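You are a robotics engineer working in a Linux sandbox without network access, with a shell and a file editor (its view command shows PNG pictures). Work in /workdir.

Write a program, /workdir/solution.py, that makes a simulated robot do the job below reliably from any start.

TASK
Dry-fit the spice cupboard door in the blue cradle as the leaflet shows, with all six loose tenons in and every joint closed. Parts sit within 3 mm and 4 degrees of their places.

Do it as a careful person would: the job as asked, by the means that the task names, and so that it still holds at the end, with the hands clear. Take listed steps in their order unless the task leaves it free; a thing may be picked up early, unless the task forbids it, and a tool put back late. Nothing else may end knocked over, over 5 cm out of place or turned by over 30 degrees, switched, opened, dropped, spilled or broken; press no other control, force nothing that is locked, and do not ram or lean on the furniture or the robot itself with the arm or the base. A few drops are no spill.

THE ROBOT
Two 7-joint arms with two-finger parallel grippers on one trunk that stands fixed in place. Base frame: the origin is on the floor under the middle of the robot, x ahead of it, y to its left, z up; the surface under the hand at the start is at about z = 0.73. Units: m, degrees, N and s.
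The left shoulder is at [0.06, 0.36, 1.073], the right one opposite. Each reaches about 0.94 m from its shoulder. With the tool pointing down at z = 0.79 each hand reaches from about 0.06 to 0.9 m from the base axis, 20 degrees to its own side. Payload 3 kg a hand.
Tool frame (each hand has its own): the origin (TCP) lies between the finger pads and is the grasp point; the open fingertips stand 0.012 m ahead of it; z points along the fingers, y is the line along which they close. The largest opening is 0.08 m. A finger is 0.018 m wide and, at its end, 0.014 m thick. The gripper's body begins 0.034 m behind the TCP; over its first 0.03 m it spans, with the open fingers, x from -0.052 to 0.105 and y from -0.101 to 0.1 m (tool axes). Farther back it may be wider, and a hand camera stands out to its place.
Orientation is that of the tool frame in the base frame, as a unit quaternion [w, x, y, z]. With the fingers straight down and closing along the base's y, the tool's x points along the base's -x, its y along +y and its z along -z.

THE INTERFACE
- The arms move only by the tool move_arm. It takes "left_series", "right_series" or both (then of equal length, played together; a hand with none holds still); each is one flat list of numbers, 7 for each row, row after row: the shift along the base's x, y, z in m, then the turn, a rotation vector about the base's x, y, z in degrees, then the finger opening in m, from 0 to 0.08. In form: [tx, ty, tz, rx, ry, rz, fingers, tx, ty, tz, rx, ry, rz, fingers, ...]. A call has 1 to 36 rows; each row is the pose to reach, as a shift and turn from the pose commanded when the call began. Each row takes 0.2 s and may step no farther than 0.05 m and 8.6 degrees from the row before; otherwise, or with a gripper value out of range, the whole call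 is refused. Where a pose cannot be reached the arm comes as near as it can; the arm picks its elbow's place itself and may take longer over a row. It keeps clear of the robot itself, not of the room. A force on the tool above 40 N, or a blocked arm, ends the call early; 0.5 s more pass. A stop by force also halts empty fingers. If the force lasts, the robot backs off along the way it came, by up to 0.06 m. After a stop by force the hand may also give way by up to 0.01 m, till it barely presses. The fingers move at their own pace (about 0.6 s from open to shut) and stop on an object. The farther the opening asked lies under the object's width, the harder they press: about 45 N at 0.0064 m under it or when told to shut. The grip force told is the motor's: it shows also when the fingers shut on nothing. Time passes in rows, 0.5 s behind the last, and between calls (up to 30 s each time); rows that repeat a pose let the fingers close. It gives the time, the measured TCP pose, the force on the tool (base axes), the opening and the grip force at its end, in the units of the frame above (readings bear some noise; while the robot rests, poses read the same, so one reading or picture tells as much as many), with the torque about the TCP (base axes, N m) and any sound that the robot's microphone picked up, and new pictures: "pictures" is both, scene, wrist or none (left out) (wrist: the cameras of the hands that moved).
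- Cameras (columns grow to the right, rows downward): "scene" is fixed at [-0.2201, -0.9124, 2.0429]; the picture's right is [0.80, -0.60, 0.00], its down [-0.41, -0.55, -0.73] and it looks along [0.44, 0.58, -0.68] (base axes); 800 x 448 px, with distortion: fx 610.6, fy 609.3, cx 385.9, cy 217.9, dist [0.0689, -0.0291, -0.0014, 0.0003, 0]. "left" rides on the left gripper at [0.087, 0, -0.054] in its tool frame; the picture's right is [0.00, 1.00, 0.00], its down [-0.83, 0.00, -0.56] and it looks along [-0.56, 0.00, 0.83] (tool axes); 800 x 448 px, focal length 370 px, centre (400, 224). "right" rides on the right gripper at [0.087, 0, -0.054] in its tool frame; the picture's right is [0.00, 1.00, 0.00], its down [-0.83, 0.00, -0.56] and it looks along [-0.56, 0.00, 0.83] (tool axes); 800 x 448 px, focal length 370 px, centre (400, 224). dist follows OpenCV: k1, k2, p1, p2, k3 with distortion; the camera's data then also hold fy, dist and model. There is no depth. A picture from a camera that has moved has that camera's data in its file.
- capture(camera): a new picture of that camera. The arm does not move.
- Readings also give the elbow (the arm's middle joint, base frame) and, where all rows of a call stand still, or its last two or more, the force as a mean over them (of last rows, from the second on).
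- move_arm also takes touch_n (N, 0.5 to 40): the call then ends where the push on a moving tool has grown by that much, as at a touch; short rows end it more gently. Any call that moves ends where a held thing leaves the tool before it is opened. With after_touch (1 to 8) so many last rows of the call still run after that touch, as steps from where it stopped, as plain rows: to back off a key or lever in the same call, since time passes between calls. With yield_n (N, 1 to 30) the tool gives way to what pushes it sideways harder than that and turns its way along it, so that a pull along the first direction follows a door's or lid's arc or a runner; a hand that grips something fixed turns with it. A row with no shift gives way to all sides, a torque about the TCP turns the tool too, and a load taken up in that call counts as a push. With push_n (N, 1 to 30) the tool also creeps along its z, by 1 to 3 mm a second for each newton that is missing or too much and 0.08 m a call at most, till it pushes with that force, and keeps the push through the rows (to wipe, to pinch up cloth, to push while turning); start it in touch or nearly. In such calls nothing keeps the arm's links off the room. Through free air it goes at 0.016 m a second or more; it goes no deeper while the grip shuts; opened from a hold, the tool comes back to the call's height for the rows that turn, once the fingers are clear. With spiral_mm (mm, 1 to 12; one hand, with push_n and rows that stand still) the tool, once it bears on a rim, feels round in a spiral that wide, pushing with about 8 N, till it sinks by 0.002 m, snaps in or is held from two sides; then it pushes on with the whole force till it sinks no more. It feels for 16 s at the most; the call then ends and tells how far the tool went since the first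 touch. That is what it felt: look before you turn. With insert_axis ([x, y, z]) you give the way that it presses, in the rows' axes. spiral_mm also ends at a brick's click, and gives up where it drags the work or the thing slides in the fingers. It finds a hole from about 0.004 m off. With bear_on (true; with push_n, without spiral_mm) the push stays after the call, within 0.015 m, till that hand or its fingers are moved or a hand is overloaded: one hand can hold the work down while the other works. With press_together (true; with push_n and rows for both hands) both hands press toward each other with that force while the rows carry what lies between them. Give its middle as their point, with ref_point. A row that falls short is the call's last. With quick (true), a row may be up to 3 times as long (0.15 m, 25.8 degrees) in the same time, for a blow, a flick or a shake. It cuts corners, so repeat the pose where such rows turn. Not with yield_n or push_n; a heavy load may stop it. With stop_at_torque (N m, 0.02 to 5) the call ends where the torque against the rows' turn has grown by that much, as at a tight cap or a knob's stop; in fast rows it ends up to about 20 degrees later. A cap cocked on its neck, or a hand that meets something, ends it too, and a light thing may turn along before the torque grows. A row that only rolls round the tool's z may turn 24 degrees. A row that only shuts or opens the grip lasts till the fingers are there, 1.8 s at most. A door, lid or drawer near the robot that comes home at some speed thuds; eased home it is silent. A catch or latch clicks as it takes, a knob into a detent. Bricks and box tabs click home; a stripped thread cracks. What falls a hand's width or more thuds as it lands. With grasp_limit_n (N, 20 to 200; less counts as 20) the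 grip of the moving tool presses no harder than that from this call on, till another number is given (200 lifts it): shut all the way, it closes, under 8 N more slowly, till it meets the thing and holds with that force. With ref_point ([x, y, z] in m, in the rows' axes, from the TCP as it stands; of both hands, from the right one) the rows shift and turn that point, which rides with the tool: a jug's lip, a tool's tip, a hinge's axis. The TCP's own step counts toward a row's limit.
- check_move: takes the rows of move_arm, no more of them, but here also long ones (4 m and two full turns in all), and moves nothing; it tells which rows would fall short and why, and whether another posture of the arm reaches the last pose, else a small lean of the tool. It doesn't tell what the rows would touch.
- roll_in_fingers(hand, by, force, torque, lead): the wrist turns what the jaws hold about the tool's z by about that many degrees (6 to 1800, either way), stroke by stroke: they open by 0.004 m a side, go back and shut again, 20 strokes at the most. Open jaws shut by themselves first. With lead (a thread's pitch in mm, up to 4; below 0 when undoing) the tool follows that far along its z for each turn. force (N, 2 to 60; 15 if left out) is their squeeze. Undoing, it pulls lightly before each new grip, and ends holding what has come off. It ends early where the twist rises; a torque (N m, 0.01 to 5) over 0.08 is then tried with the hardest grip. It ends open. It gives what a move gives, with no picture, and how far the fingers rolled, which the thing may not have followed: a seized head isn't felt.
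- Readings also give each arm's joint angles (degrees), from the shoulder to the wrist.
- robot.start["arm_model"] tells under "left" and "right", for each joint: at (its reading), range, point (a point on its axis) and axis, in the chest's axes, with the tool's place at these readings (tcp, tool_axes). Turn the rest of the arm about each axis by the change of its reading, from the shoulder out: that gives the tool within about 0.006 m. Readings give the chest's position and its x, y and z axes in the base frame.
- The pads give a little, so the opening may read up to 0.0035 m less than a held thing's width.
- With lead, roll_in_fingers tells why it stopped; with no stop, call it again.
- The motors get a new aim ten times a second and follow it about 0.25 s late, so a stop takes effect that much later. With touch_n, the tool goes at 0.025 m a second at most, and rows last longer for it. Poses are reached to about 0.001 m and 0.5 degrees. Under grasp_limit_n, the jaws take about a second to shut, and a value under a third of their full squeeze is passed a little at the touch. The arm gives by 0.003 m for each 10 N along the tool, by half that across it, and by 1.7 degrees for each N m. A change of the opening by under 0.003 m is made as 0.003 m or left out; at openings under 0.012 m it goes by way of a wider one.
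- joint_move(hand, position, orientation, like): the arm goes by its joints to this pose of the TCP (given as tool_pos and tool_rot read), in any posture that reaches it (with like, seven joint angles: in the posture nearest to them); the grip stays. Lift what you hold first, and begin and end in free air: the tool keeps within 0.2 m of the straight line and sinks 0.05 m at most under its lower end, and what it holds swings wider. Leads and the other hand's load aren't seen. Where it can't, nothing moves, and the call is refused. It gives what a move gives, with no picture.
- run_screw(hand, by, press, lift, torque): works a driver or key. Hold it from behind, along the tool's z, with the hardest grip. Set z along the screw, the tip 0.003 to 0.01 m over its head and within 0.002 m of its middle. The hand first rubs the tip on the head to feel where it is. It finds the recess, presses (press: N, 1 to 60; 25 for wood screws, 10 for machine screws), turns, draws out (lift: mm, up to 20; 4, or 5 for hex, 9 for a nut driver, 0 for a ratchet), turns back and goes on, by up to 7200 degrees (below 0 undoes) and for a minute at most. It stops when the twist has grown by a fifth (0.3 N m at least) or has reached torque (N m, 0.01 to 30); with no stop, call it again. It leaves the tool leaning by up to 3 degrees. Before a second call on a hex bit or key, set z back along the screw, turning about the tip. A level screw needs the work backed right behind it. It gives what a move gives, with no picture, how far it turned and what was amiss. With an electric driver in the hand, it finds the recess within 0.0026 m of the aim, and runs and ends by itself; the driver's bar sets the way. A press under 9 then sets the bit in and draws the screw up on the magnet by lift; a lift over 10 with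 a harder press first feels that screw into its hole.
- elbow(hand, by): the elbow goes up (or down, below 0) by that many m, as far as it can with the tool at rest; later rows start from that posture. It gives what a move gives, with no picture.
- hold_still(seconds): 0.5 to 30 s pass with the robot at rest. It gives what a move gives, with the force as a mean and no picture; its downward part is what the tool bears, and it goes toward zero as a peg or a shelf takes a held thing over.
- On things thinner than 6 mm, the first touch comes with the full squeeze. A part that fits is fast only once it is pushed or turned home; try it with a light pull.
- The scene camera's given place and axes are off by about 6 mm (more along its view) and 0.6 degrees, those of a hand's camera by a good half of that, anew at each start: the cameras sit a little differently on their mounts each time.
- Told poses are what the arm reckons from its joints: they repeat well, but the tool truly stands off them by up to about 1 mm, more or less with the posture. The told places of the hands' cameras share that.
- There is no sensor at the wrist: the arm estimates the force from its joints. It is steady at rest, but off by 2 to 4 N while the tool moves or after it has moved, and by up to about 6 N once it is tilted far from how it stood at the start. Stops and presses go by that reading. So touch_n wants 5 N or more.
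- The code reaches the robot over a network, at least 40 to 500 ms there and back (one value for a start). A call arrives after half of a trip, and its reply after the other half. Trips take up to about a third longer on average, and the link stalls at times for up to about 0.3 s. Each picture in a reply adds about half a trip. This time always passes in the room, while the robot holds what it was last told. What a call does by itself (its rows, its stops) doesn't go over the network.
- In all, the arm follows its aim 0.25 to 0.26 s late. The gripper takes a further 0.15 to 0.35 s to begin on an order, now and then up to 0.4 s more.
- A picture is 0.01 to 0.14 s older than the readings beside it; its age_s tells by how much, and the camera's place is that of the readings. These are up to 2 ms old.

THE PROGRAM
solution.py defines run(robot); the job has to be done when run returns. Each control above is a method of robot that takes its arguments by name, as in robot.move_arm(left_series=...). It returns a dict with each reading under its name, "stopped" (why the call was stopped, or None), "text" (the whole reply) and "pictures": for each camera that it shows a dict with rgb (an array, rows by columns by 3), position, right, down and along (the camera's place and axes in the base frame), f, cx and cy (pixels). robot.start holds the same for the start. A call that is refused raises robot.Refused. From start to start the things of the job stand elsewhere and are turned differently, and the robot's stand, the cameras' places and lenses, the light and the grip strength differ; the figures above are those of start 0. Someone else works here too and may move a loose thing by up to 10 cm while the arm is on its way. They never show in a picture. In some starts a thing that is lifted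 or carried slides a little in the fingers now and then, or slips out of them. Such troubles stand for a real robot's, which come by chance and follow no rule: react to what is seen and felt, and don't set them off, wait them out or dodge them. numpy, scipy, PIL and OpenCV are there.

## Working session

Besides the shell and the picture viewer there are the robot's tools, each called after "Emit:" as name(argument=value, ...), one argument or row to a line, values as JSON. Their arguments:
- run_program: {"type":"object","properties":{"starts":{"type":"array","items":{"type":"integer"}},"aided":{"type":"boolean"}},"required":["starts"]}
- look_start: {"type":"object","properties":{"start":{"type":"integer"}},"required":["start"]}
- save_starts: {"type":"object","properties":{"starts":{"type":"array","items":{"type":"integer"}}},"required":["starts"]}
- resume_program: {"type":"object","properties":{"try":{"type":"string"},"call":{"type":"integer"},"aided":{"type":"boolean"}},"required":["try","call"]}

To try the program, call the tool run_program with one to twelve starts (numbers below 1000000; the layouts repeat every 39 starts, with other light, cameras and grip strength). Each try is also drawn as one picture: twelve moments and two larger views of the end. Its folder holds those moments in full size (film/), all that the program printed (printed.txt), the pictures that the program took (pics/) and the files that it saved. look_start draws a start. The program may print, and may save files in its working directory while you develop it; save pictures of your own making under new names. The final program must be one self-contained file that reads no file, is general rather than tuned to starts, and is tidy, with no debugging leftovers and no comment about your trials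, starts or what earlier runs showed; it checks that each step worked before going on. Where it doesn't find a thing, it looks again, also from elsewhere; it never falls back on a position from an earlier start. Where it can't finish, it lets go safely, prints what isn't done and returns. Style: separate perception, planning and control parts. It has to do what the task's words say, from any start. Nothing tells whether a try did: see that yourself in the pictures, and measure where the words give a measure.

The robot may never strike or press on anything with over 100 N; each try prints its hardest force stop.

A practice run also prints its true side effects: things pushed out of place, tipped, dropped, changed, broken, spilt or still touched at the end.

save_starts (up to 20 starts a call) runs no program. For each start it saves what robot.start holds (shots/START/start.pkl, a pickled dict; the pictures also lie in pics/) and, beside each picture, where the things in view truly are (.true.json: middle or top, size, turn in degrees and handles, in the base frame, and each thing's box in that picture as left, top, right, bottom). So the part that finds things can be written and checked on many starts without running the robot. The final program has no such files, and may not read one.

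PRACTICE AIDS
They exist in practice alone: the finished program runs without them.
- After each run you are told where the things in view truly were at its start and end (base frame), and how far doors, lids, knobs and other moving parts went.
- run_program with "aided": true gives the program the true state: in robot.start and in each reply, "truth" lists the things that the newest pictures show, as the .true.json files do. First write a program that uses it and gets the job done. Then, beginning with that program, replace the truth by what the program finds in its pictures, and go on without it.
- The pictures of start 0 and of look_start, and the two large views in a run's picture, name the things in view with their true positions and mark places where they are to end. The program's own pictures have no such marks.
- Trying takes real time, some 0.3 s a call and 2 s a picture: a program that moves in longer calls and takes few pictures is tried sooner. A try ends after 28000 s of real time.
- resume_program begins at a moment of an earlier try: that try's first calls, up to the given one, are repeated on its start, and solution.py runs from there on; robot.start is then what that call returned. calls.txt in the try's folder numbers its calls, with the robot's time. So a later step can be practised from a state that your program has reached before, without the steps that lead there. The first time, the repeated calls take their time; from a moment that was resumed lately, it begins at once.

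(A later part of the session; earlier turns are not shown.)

```bash
cd /workdir; sed -n 1,320p src/e_plan.py
```

```text
# =============================================================================
# Planning
# =============================================================================

HANDS = {"left": 1, "right": -1}
OTHER = {"left": "right", "right": "left"}
HOVER = 0.025
FULLY_OPEN = 0.08
DRAG_DEPTH = 3.5 * MM
"""How far under a part's top the fingertips are aimed to drag it."""
CAMERA_MOUNT, CAMERA_SLANT = np.array([0.087, 0, -0.054]), 34
DOWN = np.diag([-1.0, 1.0, -1.0])


def tool_pose(position, yaw=0.0, pitch=0.0, roll=0.0):
    """A tool pose; with all angles zero the fingers point down and close along y."""
    return Pose(position, turn(Z, yaw) @ turn(Y, pitch) @ turn(X, roll) @ DOWN)


def looking_at(target, distance, azimuth, slant, gaze=CAMERA_SLANT):
    """The tool pose from which the hand camera sees a target, toward `azimuth` and `slant` off the vertical.

    The camera's own axis is `gaze` off the vertical.
    """
    tool = tool_pose((0, 0, 0), azimuth, CAMERA_SLANT - gaze)
    eye = target - distance * (turn(Z, azimuth) @ turn(Y, -slant) @ -Z)
    return tool.shifted(eye - tool(CAMERA_MOUNT))


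def parking_pose(hand):
    """Where a hand waits while the other works, in the base frame."""
    return tool_pose((0.34, 0.5 * HANDS[hand], 1.12), -45 * HANDS[hand])


class Reach:
    """A simple model of how far one arm can stretch and twist, in the base frame."""

    def __init__(self, start, hand):
        model = start["arm_model"][hand]
        points, tcp = np.array(model["point"]), np.array(model["tcp"])
        self.hand, self.side = hand, HANDS[hand]
        self.shoulder = points[0] + start["chest position"]
        self.upper_arm = np.linalg.norm(points[3] - points[0])
        self.forearm = np.linalg.norm(points[4] - points[3])
        self.hand_length = abs((tcp - points[4]) @ model["axis"][6])
        self.wrist_offset = np.linalg.norm(np.cross(tcp - points[4], model["axis"][6]))
        self.twist_middle, self.twist_span = np.mean(model["range"][6]), np.ptp(model["range"][6]) / 2

    def strain(self, positions, axes):
        """A cost for each of several tool poses; infinite for those out of reach."""
        x, z = axes[..., 0], axes[..., 2]
        hub = positions - self.hand_length * z - self.shoulder
        forearm = hub
        for _ in range(2):
            outward = unit(forearm - (forearm * z).sum(-1, keepdims=True) * z)
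            wrist = hub - self.wrist_offset * outward
            span, ahead = np.linalg.norm(wrist, axis=-1, keepdims=True), unit(wrist)
            along = (self.upper_arm ** 2 - self.forearm ** 2 + span ** 2) / (2 * span)
            rise = np.sqrt(np.maximum(self.upper_arm ** 2 - along ** 2, 0))
            forearm = wrist - along * ahead - rise * unit(Z - ahead[..., 2:] * ahead)
        spare = self.upper_arm + self.forearm - span[..., 0]
        twist = self.side * np.arctan2((np.cross(outward, x) * z).sum(-1), -(outward * x).sum(-1)) / DEG
        twist_spare = self.twist_span - np.abs((twist - self.twist_middle + 180) % 360 - 180)
        other = parking_pose(OTHER[self.hand]).t
        possible = ((spare > 0.014) & (span[..., 0] > 0.24) & (twist_spare > 15)
                    & ((unit(forearm) * z).sum(-1) < np.cos(27 * DEG))
                    & (np.linalg.norm((hub + self.shoulder - other)[..., :2], axis=-1) > 0.28))
        return np.where(possible, np.maximum(0.05 - spare, 0) * 60 + np.maximum(60 - twist_spare, 0) / 30, np.inf)

    def angles(self, pose):
        """Yaw, pitch and roll of a tool pose, the yaw wound as the last joint has it."""
        yaw, pitch, roll = Rotation.from_matrix(pose.R @ DOWN).as_euler("ZYX", degrees=True)
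        dx, dy, _ = pose.t - self.hand_length * pose.R[:, 2] - self.shoulder
        middle = np.arctan2(dy, dx) / DEG + self.side * self.twist_middle
        return np.array([(yaw - middle + 180) % 360 - 180 + middle, pitch, roll])

    def line(self, start, end, fractions):
        """Tool poses at these fractions of the way from one pose to another."""
        a, b = self.angles(start), self.angles(end)
        return [tool_pose(start.t + (end.t - start.t) * s, *(a + (b - a) * s)) for s in fractions]


def hand_boxes(closed, opened):
    """The hand with a margin around it, its fingers anywhere between two openings."""
    hand = Shape().solid((-24, 24), (-106, 106), (-54, -29)).solid((-35, 35), (-106, 106), (-110, -48))
    hand.solid((64, 114), (-18, 18), (-110, -49)).solid((-60, 64), (-22, 22), (-110, -47))
    hand.solid((-55, 55), (-55, 55), (-170, -100))
    inner, outer = closed / MM / 2 + 1, opened / MM / 2
    for side in (-1, 1):
        hand.solid((-10, 10), (side * inner, side * (outer + 17)), (-10, 13))
        hand.solid((-13, 13), (side * inner, side * (outer + 31)), (-34, -8))
    return hand.boxes


WRIST = Shape().solid((-145, 62), (-120, 120), (-290, -158))
"""The arm behind the hand, which reaches back to the robot however the hand is turned."""


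def hands_at(poses, closed, opened):
    """The hand and the wrist at each of some tool poses in the kit frame."""
    boxes, groups = hand_boxes(closed, opened), []
    for pose in poses:
        along = pose.R[:, 2]
        sideways = unit(np.cross(along, X + 0.01 * Z))
        groups += [(pose, boxes), (Pose(pose.t, np.array([np.cross(sideways, along), sideways, along]).T), WRIST.boxes)]
    return Boxes(*groups)


TABLE = Shape().solid((-600, 600), (-800, 800), (-50, -BOARD_THICKNESS))
SCREWDRIVERS = Shape().solid((165, 240), (-380, -160), (-10, 225))
ROAMING = 0.1
"""How far someone may have moved a part that stands free."""


def obstacles(scene, parts, roaming=0.0):
    widening = np.array([[-1, -1, 0], [1, 1, 0]]) * roaming
    return Boxes(*[(Pose(), shape.boxes) for shape in (TABLE, SCREWDRIVERS, SHAPES["kit"])],
                 (scene.leaflet.pose, scene.leaflet.shape.boxes),
                 *[(part.pose, bounds(part.kind) + widening * (part.play is STANDING)) for part in parts])


class Grasp:
    """A way to hold a part: `pose` is the tool's in the part's frame, and `top` the face that it comes from.

    With an `approach` of its own the hand comes in askew, to keep off something beside the
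    part, which then turns square as the fingers shut; `span` is the room that it takes between them.
    """

    def __init__(self, kind, pose, top, cost, approach=None):
        closing = np.abs(pose.R[:, 1]) > 0.5
        self.kind, self.pose, self.top, self.cost, self.approach = kind, pose, top, cost, approach or pose
        self.width = SIZES[kind][closing][0]
        across, square, deep = np.abs(self.approach.R[closing][0])
        self.span = (self.width + 2 * abs(self.approach.t[closing][0]) + 0.02 * across + 0.024 * deep) / square
        self.release = self.width + 0.012
        self.openings = np.minimum(self.span + (0.022, 0.014, 0.008), FULLY_OPEN)
        self.play = spread(np.where(closing, 0.4, np.where(top, 0.5, 0.8)), np.where(closing, 1, 0.3))

    def hand(self, part_pose, opening):
        return hands_at([part_pose @ self.pose], self.width, opening)

    @property
    def fits(self):
        """Whether only the pads touch the part."""
        hands = [(pose, hand_boxes(gap, gap)) for pose, gap in ((self.pose, self.width), (self.approach, self.span))]
        return self.span < FULLY_OPEN - 0.006 and Boxes(*hands).clearance(Boxes((Pose(), bounds(self.kind)))) > 0

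    def above(self, part_pose, height):
        """The tool's pose on its way in, which leads down along the faces to be gripped."""
        closing = part_pose.R @ self.pose.R[:, 1]
        return (part_pose @ self.approach).shifted(unit(Z - closing[2] * closing) * height)

    def opening_at(self, part_pose, around):
        """The widest opening with which the hand has room to come to a part, or None."""
        def has_room(opening):
            return all(hands_at([self.above(part_pose, height)], self.width, opening).clearance(around) > 0
                       for height in (0, 0.02, 0.045))

        return first(filter(has_room, self.openings)) if has_room(self.openings[-1]) else None

    def turned(self, half_turn):
        return Grasp(self.kind, half_turn @ self.pose, half_turn(self.top), self.cost)

    def held(self, before):
        """The part's pose in the tool frame once the fingers, in shutting, have centred and squared it."""
        if self.approach is not self.pose:
            return self.pose.inv
        off = before @ self.pose
        return Pose(off.t * (1, 0, 1), rotation(rotvec_of(off.R) * Y)) @ self.pose.inv


def pinch(kind, top, closing, tilt, shift, depth):
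    """The tool's pose, in a part's frame, with the fingertips reaching so deep under its `top` face."""
    along = turn(closing, tilt) @ -top
    fingertip = (12 * np.cos(tilt * DEG) + 9 * abs(np.sin(tilt * DEG))) * MM
    return Pose(shift + top * (SIZES[kind] / 2 + fingertip - depth), np.array([np.cross(closing, along), closing, along]).T)


def top_grasps(kind):
    """The ways to hold a part near its top end: by its faces and, for a rail, also by its edges."""
    offsets = (0, -25, 25) if kind == "panel" else (0, -20, 20, -40, 40) if "stile" in kind else (0,)
    leans = (0, -10, 10) if "stile" in kind else (0,)
    closings = (Y, -Y, -X, X) if kind in RAILS else (Y, -Y)
    for closing, tilt, offset, lean in itertools.product(closings, range(-30, 31, 10), offsets, leans):
        pose = pinch(kind, Z, closing, tilt, X * offset * MM, GRIP_DEPTHS[kind])
        edge = Pose(SIZES[kind] / 2 * (0, -np.sign(lean), -1))
        cost = (tilt / 15) ** 2 + abs(offset) / 15 + 6 * abs(closing[0]) + abs(lean) / 2
        yield Grasp(kind, pose, Z, cost, edge @ Pose(R=turn(X, lean)) @ edge.inv @ pose if lean else None)


def low_grasps(part):
    """The ways to hold a part by a side that is up as it lies."""
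    size, up, faces = SIZES[part.kind], part.pose.R[2], (*np.eye(3), *-np.eye(3))
    for top, closing in itertools.permutations(faces, 2):
        along = np.cross(closing, top)
        height, width, length = np.abs([top, closing, along]) @ size
        if top @ up > 0.55 and top @ closing == 0 and width < 0.06:
            for tilt, offset, share in itertools.product(range(-40, 41, 10), (0, -1, 1, -2, 2), (1, 0.88, 0.7, 0.5)):
                depth = share * min(height - 1.2 * MM, GRIP_DEPTHS[part.kind])
                if depth > 4.5 * MM:
                    pose = pinch(part.kind, top, closing, tilt, along * offset * min(length, 0.2) / 8, depth)
                    yield Grasp(part.kind, pose, top, (tilt / 20) ** 2 + abs(offset) / 2 + 8 * (1 - share))


def askew_grasps(part):
    """The low grasps with the hand turned about the vertical and rolled."""
    for grasp, yaw, roll in itertools.product(low_grasps(part), range(-40, 41, 10), (0, -18, 18)):
        if yaw or roll:
            approach = Pose(grasp.pose.t, turn(part.pose.R[2], yaw) @ grasp.pose.R @ turn(X, roll))
            yield Grasp(part.kind, grasp.pose, grasp.top, grasp.cost + (abs(yaw) + abs(roll)) / 5, approach)


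GRASPS = {kind: [grasp for grasp in top_grasps(kind) if grasp.fits] for kind in SIZES}


def side_by_side(held, taken):
    """Whether one hand can come to a part that the other holds, and that other hand then leave it."""
    def hand(grasp, opening, back):
        return Boxes((grasp.pose @ Pose(-Z * back), hand_boxes(grasp.width, opening)))

    return held.pose.R[:, 2] @ taken.pose.R[:, 2] < 0.5 and all(
        hand(held, held.release, leaving).clearance(hand(taken, taken.openings[1], coming)) > MM
        for leaving, coming in ((0, 0), (0, 0.02), (0.02, 0), (0, 0.05), (0.05, 0)))


def touching(spot, attitude):
    """The tool pose in which the lowest part of the shut fingertips rests on a spot."""
    corner = np.clip(-attitude[2, 0] / 0.1, -1, 1)
    return Pose(spot - attitude @ (9 * corner, 0, 12) * MM, attitude)


def resting_on(part, spot, attitude):
    """The tool pose in which the shut fingertips, coming down over a spot, first touch a part."""
    tips, body = Shape().solid((-9, 9), (-14, 14), (-8, 12)).boxes, Boxes((part.pose, bounds(part.kind)))
    pose = touching(spot + Z * 0.1, attitude)
    for _ in range(12):
        pose = pose.shifted(-Z * Boxes((pose, tips)).clearance(body))
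    return pose


def search_pattern(count):
    """Level offsets that start at none and spread outward evenly."""
    return [turn(Z, 137.5 * rank + 40 * count) @ X * 0.6 * MM * np.sqrt(rank) for rank in range(count)]


class Seat:
    """Where a part belongs.

    `depth` is how far above its place it meets its guides, `force` how hard it may be pressed,
    and `probe` how far past their rim it is aimed to feel whether it goes in.
    """

    def __init__(self, name, kind, pose, depth=0.0, guides=(), force=8.0, probe=0.0065):
        self.name, self.kind, self.pose = name, kind, pose
        self.depth, self.guides, self.force, self.probe = depth, guides, force, probe
        self.part, self.jammed = None, False

    def takes(self, part):
        """Whether a part stands in this seat's guides, though maybe not home."""
        rise = part.pose.t[2] - self.pose.t[2]
        return (part.kind == self.kind and rise < min(self.depth - 0.004, 0.02)
                and mismatch(part.pose, self.pose.shifted(Z * rise), self.kind, SYMMETRIES[self.kind]) < 0.004)

    def guiding_parts(self):
        """The parts that this one goes into, and those that they stand in."""
        return [part for guide in self.guides for part in (guide.part, *guide.guiding_parts())]

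    def aim(self):
        """The seat's pose, shifted and turned to suit its guides as they stand."""
        if not self.guides:
            return self.pose
        meant, actual = [], []
        for guide in self.guides:
            nearest = np.clip(guide.pose.inv(self.pose.t + Z), *bounds(guide.kind)[0])
            meant.append(guide.pose(nearest))
            actual.append(guide.part.pose(nearest))
        meant, shifts = np.array(meant), np.array(actual) - meant
        slope = np.polyfit(meant[:, 1], shifts[:, 0], 1)[0] if len(meant) > 1 else 0
        return Pose(self.pose.t + shifts.mean(0) * (1, 1, 0), turn(Z, -slope / DEG) @ self.pose.R)


def leaflet_steps():
    """The seats of the door, step by step as the leaflet has them."""
    sides = ("left", "middle", "right")
    bottom = Seat("bottom stile", "bottom stile", standing("bottom stile", 0, 0, 12), 0.024)
    lower = [Seat(f"lower {side} tenon", "tenon", standing("tenon", 0, y, 36), 0.021, [bottom], 32)
             for side, y in zip(sides, JOINTS)]
    rails = [Seat(f"{side} rail", kind, standing(kind, 0, y, 57, yaw), 0.019, [bottom], 20)
             for side, y, kind, yaw in zip(sides, JOINTS, ("end rail", "twin rail", "end rail"), (-90, 90, 90))]
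    panels = [Seat(f"{side} panel", "panel", standing("panel", 0, y / 2, 49), 0.133, pair)
              for side, y, pair in zip(sides[::2], JOINTS[::2], (rails[:2], rails[1:]))]
    upper = [Seat(f"upper {side} tenon", "tenon", standing("tenon", 0, y, 161), 0.021, [rail], 32)
             for side, y, rail in zip(sides, JOINTS, rails)]
    top = Seat("top stile", "top stile", standing("top stile", 0, 0, 182), 0.019, upper, 28, 0.011)
    return [[bottom], lower, rails, panels, upper, [top]]


class Transfer:
    """One hand takes a part to a seat; `flip` turns a symmetric part end for end on the way.

    With an `onward` transfer, the seat is the place in the air at which the other hand takes over.
    """

    def __init__(self, part, seat, hand, grasp, flip, opening, cost=0.0, onward=None):
        self.part, self.seat, self.hand, self.grasp = part, seat, hand, grasp
        self.flip, self.opening, self.cost, self.onward = flip, opening, cost, onward


class Drag:
    """One hand bears on a part, with the tool at `touch` in the part's frame, and slides it by `shift`."""

    def __init__(self, part, hand, touch, shift):
        self.part, self.hand, self.touch, self.shift = part, hand, touch, shift


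def cheapest(choices):
    return sorted((choice for choice in choices if choice[0] < np.inf), key=lambda choice: choice[0])
```

```bash
cd /workdir; sed -n 321,625p src/e_plan.py
```

```text
class Planner:
    """Chooses transfers and ways that are in reach and touch nothing; the more `setbacks`, the more varied."""

    def __init__(self, scene, reaches, calibrations):
        self.scene, self.reaches, self.calibrations = scene, reaches, calibrations
        self.setbacks, self.dice = 0, np.random.default_rng(0)

    def strain(self, hand, poses, rise=0.0):
        """The arm's strain at kit poses, or as far above them, whichever is worse."""
        kit = self.calibrations[hand].kit
        positions = kit(np.reshape([pose.t for pose in poses], (-1, 3)))
        axes = kit.R @ np.reshape([pose.R for pose in poses], (-1, 3, 3))
        strains = np.maximum(*[self.reaches[hand].strain(positions + Z * lift, axes) for lift in (0, rise)])
        return strains + self.dice.random(len(poses)) * self.setbacks

    def around(self, *without, roaming=0.0):
        """The obstacles, but for these parts."""
        parts = [part for part in self.scene.parts + self.scene.ghosts if part not in without and not part.holder]
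        return obstacles(self.scene, parts, roaming)

    def takings(self, part, hand, grasps):
        """The cost of taking a part with each of these grasps."""
        return dict(zip(grasps, self.strain(hand, [part.pose @ grasp.approach for grasp in grasps], 0.06)))

    def deliveries(self, seat, hand, grasps):
        """The cost, grasp and flip of each way in which a hand reaches a seat from above."""
        pairs = [(grasp, flip) for grasp in grasps for flip in SYMMETRIES[seat.kind]
                 if seat.pose.R[2] @ flip(grasp.top) > 0.5]
        strains = self.strain(hand, [seat.pose @ flip @ grasp.pose for grasp, flip in pairs], seat.depth + HOVER)
        return [(strain + grasp.cost, grasp, flip) for strain, (grasp, flip) in zip(strains, pairs)]

    def direct(self, part, seat, without=(), grasps=None):
        """The cheapest single transfer of a part to a seat, or None."""
        grasps, around, choices = grasps or GRASPS[part.kind], self.around(part, *without), []
        for hand in HANDS:
            costs = self.takings(part, hand, grasps)
            choices += [(cost + costs[grasp], hand, grasp, flip) for cost, grasp, flip in self.deliveries(seat, hand, grasps)]
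        for cost, hand, grasp, flip in cheapest(choices):
            opening = grasp.opening_at(part.pose, around)
            if opening and grasp.hand(seat.pose @ flip, grasp.release).clearance(around) > 0:
                return Transfer(part, seat, hand, grasp, flip, opening, cost)
        return None

    # ---- places to put things aside ----

    def free_spots(self, part, near, loose, top=Z):
        """Places on the board where a part can rest out of the way with that face up, nearest first."""
        around, attitude = self.around(part), np.roll(np.eye(3), 2 - np.argmax(np.abs(top)), axis=0)
        attitude = attitude if top.sum() > 0 else turn(X, 180) @ attitude
        half = np.abs(attitude) @ SIZES[part.kind] / 2
        margin = np.array([20, 20, -1] if top[2] else [26, 26, -1]) * MM
        work = np.array([other.pose.t[:2] for other in loose if other is not part]
                        + [(0, joint * MM) for joint in JOINTS])
        spots = np.array(list(itertools.product(range(-220, 101, 20), range(-420, 421, 30), [0]))) * MM
        for spot in spots[np.argsort(np.linalg.norm((spots - near)[:, :2], axis=1))]:
            if part.kind == "tenon" or np.linalg.norm(work - spot[:2], axis=1).min() > 0.1:
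                for yaw in (90, -90, 0, 180)[::1 if part.kind == "end rail" or not top[2] else 2]:
                    place = upright(*spot + Z * half, yaw)
                    if Boxes((place, np.array([[-half - margin, half + margin]]))).clearance(around) > 0:
                        yield Seat("a free spot", part.kind, place @ Pose(R=attitude))

    def resting_places(self, part, grasp, loose):
        """Where a part that is held with a grasp can be set down: in an empty rack, or else on the board."""
        others = [other for other in self.scene.parts if other is not part]
        for kind, pose in RACK_PLACES:
            if kind == part.kind and has_room(Body(kind, pose), others):
                yield Seat("its rack", kind, pose, RACK_DEPTHS[kind])
        if part.kind != "panel":
            yield from itertools.islice(self.free_spots(part, part.place.t, loose, grasp.top), 150)

    def setting_down(self, transfer, loose):
        """A transfer that gets rid of the part which is held in another, or None."""
        part, hand, grasp, around = transfer.part, transfer.hand, transfer.grasp, self.around()
        return first(Transfer(part, seat, hand, grasp, flip, transfer.opening)
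                     for seat in self.resting_places(part, grasp, loose)
                     for _, _, flip in cheapest(self.deliveries(seat, hand, [grasp]))
                     if grasp.hand(seat.pose @ flip, grasp.release).clearance(around) > 0)

    def detour(self, part, spots, helps, grasps=None):
        """A transfer of a part to one of the spots after which `helps()` is true, or None."""
        home = part.pose
        for spot in spots:
            part.pose = spot.pose
            helpful = helps()
            part.pose = home
            transfer = helpful and self.direct(part, spot, grasps=grasps)
            if transfer:
                return transfer
        return None

    # ---- what to do next ----

    def next_move(self, seats, loose):
        """The next Transfer or Drag for these empty seats: one that fills a seat, or makes that possible.

        Parts that have fallen come first, then the rail that is most in the way, then the first seat.
        """
        pairs = [(part, seat) for seat in seats for part in loose if part.kind == seat.kind]
        if seats[0].kind in RAILS and pairs:
            nearest = min((part for part, _ in pairs), key=lambda part: np.abs(part.pose.t[:2] / (1, 2.5)).max())
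            foremost = [(part, seat) for part, seat in pairs if part is nearest]
        else:
            foremost = [(part, seat) for part, seat in pairs if seat is seats[0]]
        fallen = [(part, seat) for part, seat in pairs if part.play is LYING]
        for pairs in (fallen, foremost, pairs):
            transfers = list(filter(None, (self.direct(*pair) for pair in pairs)))
            if transfers:
                return min(transfers, key=lambda transfer: transfer.cost)
            for part, seat in pairs:
                transfer = self.clear_way(part, seat, loose) or self.bring_nearer(part, seat, seats, loose)
                if transfer:
                    return transfer
            for part in dict.fromkeys(part for part, _ in pairs if part.play is LYING):
                move = self.rescue(part, seats, loose) or self.make_room(part, seats, loose)
                if move:
                    return move
        return None

    def clear_way(self, part, seat, loose):
        """A transfer that takes away a rail which stands in the hand's way, or None."""
        rails = [rail for rail in loose if rail.kind in RAILS and rail is not part]
        for count in (1, 2, 3):
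            for rail, *rest in itertools.combinations(rails, count):
                if self.direct(part, seat, (rail, *rest)):
                    spots = itertools.islice(self.free_spots(rail, rail.pose.t + (-0.15, 0.15, 0), loose), 150)
                    transfer = self.detour(rail, spots, lambda: self.direct(part, seat, rest))
                    if transfer:
                        return transfer
        return None

    def bring_nearer(self, part, seat, seats, loose):
        """A transfer that stands a part where it can be taken anew for its seat, or None."""
        def easy():
            onward = self.direct(part, seat)
            return onward and onward.cost < 5 + 2 * self.setbacks

        if part.pose.lean > 60:
            return None
        if part.kind == "panel":
            spots = [Seat("the other opening", "panel", other.pose, other.depth, other.guides)
                     for other in seats if other is not seat]
        else:
            spots = self.free_spots(part, np.array([-0.19, (part.pose.t[1] + seat.pose.t[1]) / 2, 0]), loose)
        return self.detour(part, itertools.islice(spots, 150), easy)

    # ---- parts that have fallen over ----

    def rescue(self, part, seats, loose):
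        """The most direct move that brings a fallen part nearer to its seat, or None."""
        return (self.righting(part, seats, loose) or self.lay_open(part, seats, loose, low_grasps(part))
                or self.lay_open(part, seats, loose, askew_grasps(part)) or self.drag(part))

    def make_room(self, part, seats, loose):
        """A transfer of the top stile to the front notch of its rack, if that frees a fallen part; or None."""
        pose = standing("top stile", STILE_NOTCHES["bottom stile"], 0, RACK_FLOOR)
        stile = first(other for other in loose if other.kind == "top stile" and other is not part)
        if stile and Boxes((pose.shifted(Z * MM), bounds(stile.kind))).clearance(self.around()) > 0:
            notch = Seat("the front notch", stile.kind, pose, RACK_DEPTHS[stile.kind])
            return self.detour(stile, [notch], lambda: self.rescue(part, seats, loose))
        return None

    def lifts(self, part, grasps):
        """The cost, hand, grasp and opening of each way to lift a part with one of these grasps."""
        grasps, around = list(grasps), self.around(part)
        costs = {hand: self.takings(part, hand, grasps) for hand in HANDS}
        openings = {grasp: grasp.opening_at(part.pose, around) for grasp in grasps
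                    if min(costs[hand][grasp] for hand in HANDS) < np.inf}
        return cheapest((costs[hand][grasp] + grasp.cost + (grasp.openings[0] - opening) / 0.005, hand, grasp, opening)
                        for grasp, opening in openings.items() if opening and grasp.fits for hand in HANDS)

    def righting(self, part, seats, loose):
        """A transfer in which one hand lifts a part as it lies and the other takes it over by its top, or None."""
        around, lifts, takes = self.around(part), self.lifts(part, low_grasps(part)), {hand: [] for hand in HANDS}
        grasps = [grasp for grasp in GRASPS[part.kind] if grasp.approach is grasp.pose]
        goals = [seat for seat in seats if seat.kind == part.kind]
        asides = list(itertools.islice(self.resting_places(part, grasps[0], loose), 6))
        for hand, seat in itertools.product(HANDS, goals + asides if lifts else []):
            for cost, grasp, flip in cheapest(self.deliveries(seat, hand, grasps))[:8]:
                if grasp.hand(seat.pose @ flip, grasp.release).clearance(around) > 0:
                    takes[hand] += [(cost + 6 * (seat in asides), seat, grasp.turned(half_turn), flip @ half_turn)
                                    for half_turn in SYMMETRIES[part.kind]]
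        choices = cheapest((lift[0] + take[0], lift[1:], take[1:]) for lift in lifts[:150] for take in takes[OTHER[lift[1]]])
        tried = set()
        for cost, (giver, held, opening), (seat, taken, flip) in choices:
            pair = (giver, held, taken.pose.t.round(4).tobytes(), taken.pose.R.round(3).tobytes())
            if pair not in tried and len(tried) < 3000:
                tried.add(pair)
                meeting = side_by_side(held, taken) and self.meeting(part.kind, giver, held, taken)
                if meeting:
                    onward = Transfer(part, seat, OTHER[giver], taken, flip, taken.openings[1])
                    return Transfer(part, Seat("the other hand", part.kind, meeting), giver, held, Pose(), opening, cost, onward)
        return None

    def meeting(self, kind, giver, held, taken):
        """A pose for a part, low over the board, at which both hands can hold it with these grasps; or None."""
        a, b = held.pose.R[:, 2], taken.pose.R[:, 2]
        across = unit(b - a) * HANDS[giver]
        ahead = unit(np.cross(a + b + 0.01 * held.pose.R[:, 0], across))
        attitude = np.array([ahead, across, np.cross(ahead, across)])
        middle = self.calibrations[giver].kit.inv((0.5, 0, 0))[1]
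        choices = list(itertools.product((-0.15, -0.21, -0.27), (0.17, 0.24, 0.33), (0, -20, 20, 90, -90, 180)))
        poses = [Pose((x, middle, z), turn(Y, swing) @ attitude) for x, z, swing in choices]
        costs = np.array(choices)[:, :2] @ (-15, 10)
        for hand, grasp in ((giver, held), (OTHER[giver], taken)):
            tools = [pose @ grasp.pose for pose in poses]
            costs += self.strain(hand, tools) + [(180 - tool.lean) / 8 + 6 * max(-tool.R[0, 2], 0) for tool in tools]
            costs[[tool.lean < 80 for tool in tools]] = np.inf
        around = self.around(roaming=0.03)
        return first(pose for _, pose in cheapest(zip(costs, poses))
                     if min(boxes.clearance(around) for boxes in (held.hand(pose, FULLY_OPEN), taken.hand(pose, FULLY_OPEN),
                                                                  Boxes((pose, bounds(kind))))) > 0.02)

    def lay_open(self, part, seats, loose, grasps):
        """A transfer, with one of these grasps, that lays a part where there is room to take it anew; or None."""
        def easy():
            return (first(self.direct(part, seat) for seat in seats if seat.kind == part.kind)
                    or self.righting(part, seats, loose))

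        grasps = list(dict.fromkeys(grasp for _, _, grasp, _ in self.lifts(part, grasps)))
        for top in dict.fromkeys(tuple(grasp.top) for grasp in grasps):
            chosen = [grasp for grasp in grasps if tuple(grasp.top) == top][:60]
            spots = (spot for spot in itertools.islice(self.free_spots(part, part.pose.t, loose, np.array(top)), 300)
                     if self.direct(part, spot, grasps=chosen))
            transfer = self.detour(part, itertools.islice(spots, 0, 36, 3), easy, chosen)
            if transfer:
                return transfer
        return None

    def drag(self, part):
        """The shortest Drag after which a part can be lifted, or None."""
        home, around, bearings = part.pose, self.around(part), self.bearings(part)
        grasps = [*low_grasps(part), *itertools.islice(askew_grasps(part), 0, None, 11)]
        core = bounds(part.kind) - np.sign(bounds(part.kind)) * MM / 2
        shifts = [(length + 0.01 * self.setbacks * self.dice.random(), turn(Z, azimuth) @ X * length)
                  for length in (0.02, 0.04, 0.07, 0.11, 0.16, 0.22) for azimuth in range(0, 360, 30)]
        for _, shift in cheapest(shifts):
            stages = np.linspace(0.125, 1, 8)[:, None] * shift
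            if (Boxes(*[(home.shifted(stage + Z * MM), core) for stage in stages]).clearance(around) < 0
                    or inset(home.t + shift) < min(inset(home.t), 0.02)):
                continue
            drag = first(Drag(part, hand, home.inv @ touch, shift) for hand, touch in bearings
                         if hands_at([touch.shifted(stage - Z * DRAG_DEPTH) for stage in stages], 0, 0).clearance(around) > 0
                         and self.strain(hand, [touch.shifted(shift)])[0] < np.inf)
            part.pose = home.shifted(shift)
            liftable = drag and len(self.lifts(part, grasps)) >= 3
            part.pose = home
            if liftable:
                return drag
        return None

    def bearings(self, part):
        """Pairs of a hand and a tool pose in which its shut fingertips can bear on a part, the squarest first."""
        around, draws = self.around(part), self.dice.uniform(-1, 1, (2500, 6))
        spots = part.pose(draws[:, :3] * np.minimum(SIZES[part.kind], 0.2) / 4)
        touches = [resting_on(part, spot, tool_pose(spot, *angles).R) for spot, angles in zip(spots, draws[:, 3:] * (180, 45, 10))]
        touches = [touch for touch in touches if hands_at([touch.shifted(-Z * DRAG_DEPTH)], 0, 0).clearance(around) > 0]
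        awkward = [(180 - touch.lean) / 10 + np.hypot(*(touch(Z * 0.012) - part.pose.t)[:2]) / SIZES[part.kind].max() * 10
                   for touch in touches]
        options = [(cost, hand, touch) for hand in HANDS for cost, touch in zip(self.strain(hand, touches, 0.06) + awkward, touches)]
        return [(hand, touch) for _, hand, touch in cheapest(options)[:150]]

    # ---- poses for pressing and looking, and the ways between ----

    def pressing(self, spot):
        """The hand and the tool's attitude with which to press on a spot in the open."""
        attitudes = [tool_pose(spot, yaw, pitch) for yaw in range(0, 360, 45) for pitch in (0, -10, 10, -20, 20)]
        costs = {(hand, i): strain + (180 - pose.lean) / 5 for hand in HANDS
                 for i, (pose, strain) in enumerate(zip(attitudes, self.strain(hand, attitudes, 0.05)))}
        hand, i = min(costs, key=costs.get)
        return hand, attitudes[i].R

    def watching(self, hand, spot, worker):
        """A pose from which a hand sees the door's face at a spot, well away from the `worker` tool there."""
        choices = list(itertools.product((0.36, 0.40, 0.44, 0.48), (35, 45, 55, 65)))
        poses = [looking_at(spot, distance, -HANDS[hand] * azimuth, 64, 60) for distance, azimuth in choices]
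        working = hands_at([worker.shifted(Z * drop) for drop in (0, -0.08, -0.16)], 0, 0.04)
        room = np.array([hands_at([pose], 0, FULLY_OPEN).clearance(working) for pose in poses])
        ahead = self.calibrations[hand].kit([pose.t for pose in poses])[:, 0]
        costs = self.strain(hand, poses) + np.array(choices) @ (12, 0.05)
        return poses[np.argmin(costs + 200 * np.maximum(0.045 - room, 0) + 200 * np.maximum(0.33 - ahead, 0))]

    def viewpoints(self, hand, spot):
        """Poses from which a hand sees a spot from all around, each as near as is safe, in the order of its last joint."""
        around, poses = self.around(roaming=0.03), []
        for azimuth in range(0, 360, 45):
            trials = [looking_at(spot, distance, azimuth, slant) for distance in (0.29, 0.35, 0.41) for slant in (25, 12)]
            poses.append(first(pose for pose, strain in zip(trials, self.strain(hand, trials)) if strain < np.inf
                               and hands_at([pose], 0, FULLY_OPEN).clearance(around) > 0.03))
        return sorted(filter(None, poses), key=lambda pose: self.reaches[hand].angles(self.calibrations[hand].kit @ pose)[0])

    def way(self, hand, start, goal, opening, load=None):
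        """Waypoints from one kit pose to another: up, across at the lowest clear height, and down."""
        around, kit = self.around(roaming=ROAMING), self.calibrations[hand].kit
        height = max(start.t[2], goal.t[2])
        while True:
            ends = [pose.shifted(Z * (height - pose.t[2])) for pose in (start, goal)]
            poses = [kit.inv @ pose for pose in self.reaches[hand].line(kit @ ends[0], kit @ ends[1], np.linspace(0, 1, 25))]
            swept = [hands_at(poses, 0, opening)]
            if load:
                slid = load.pose.shifted(Z * GRIP_DEPTHS[load.kind] / 3)
                swept.append(Boxes(*[(pose @ slid, bounds(load.kind)) for pose in poses]))
            if min(boxes.clearance(around) for boxes in swept) > 0.018 or height > 0.42:
                return [*ends, goal]
            height += 0.015
```

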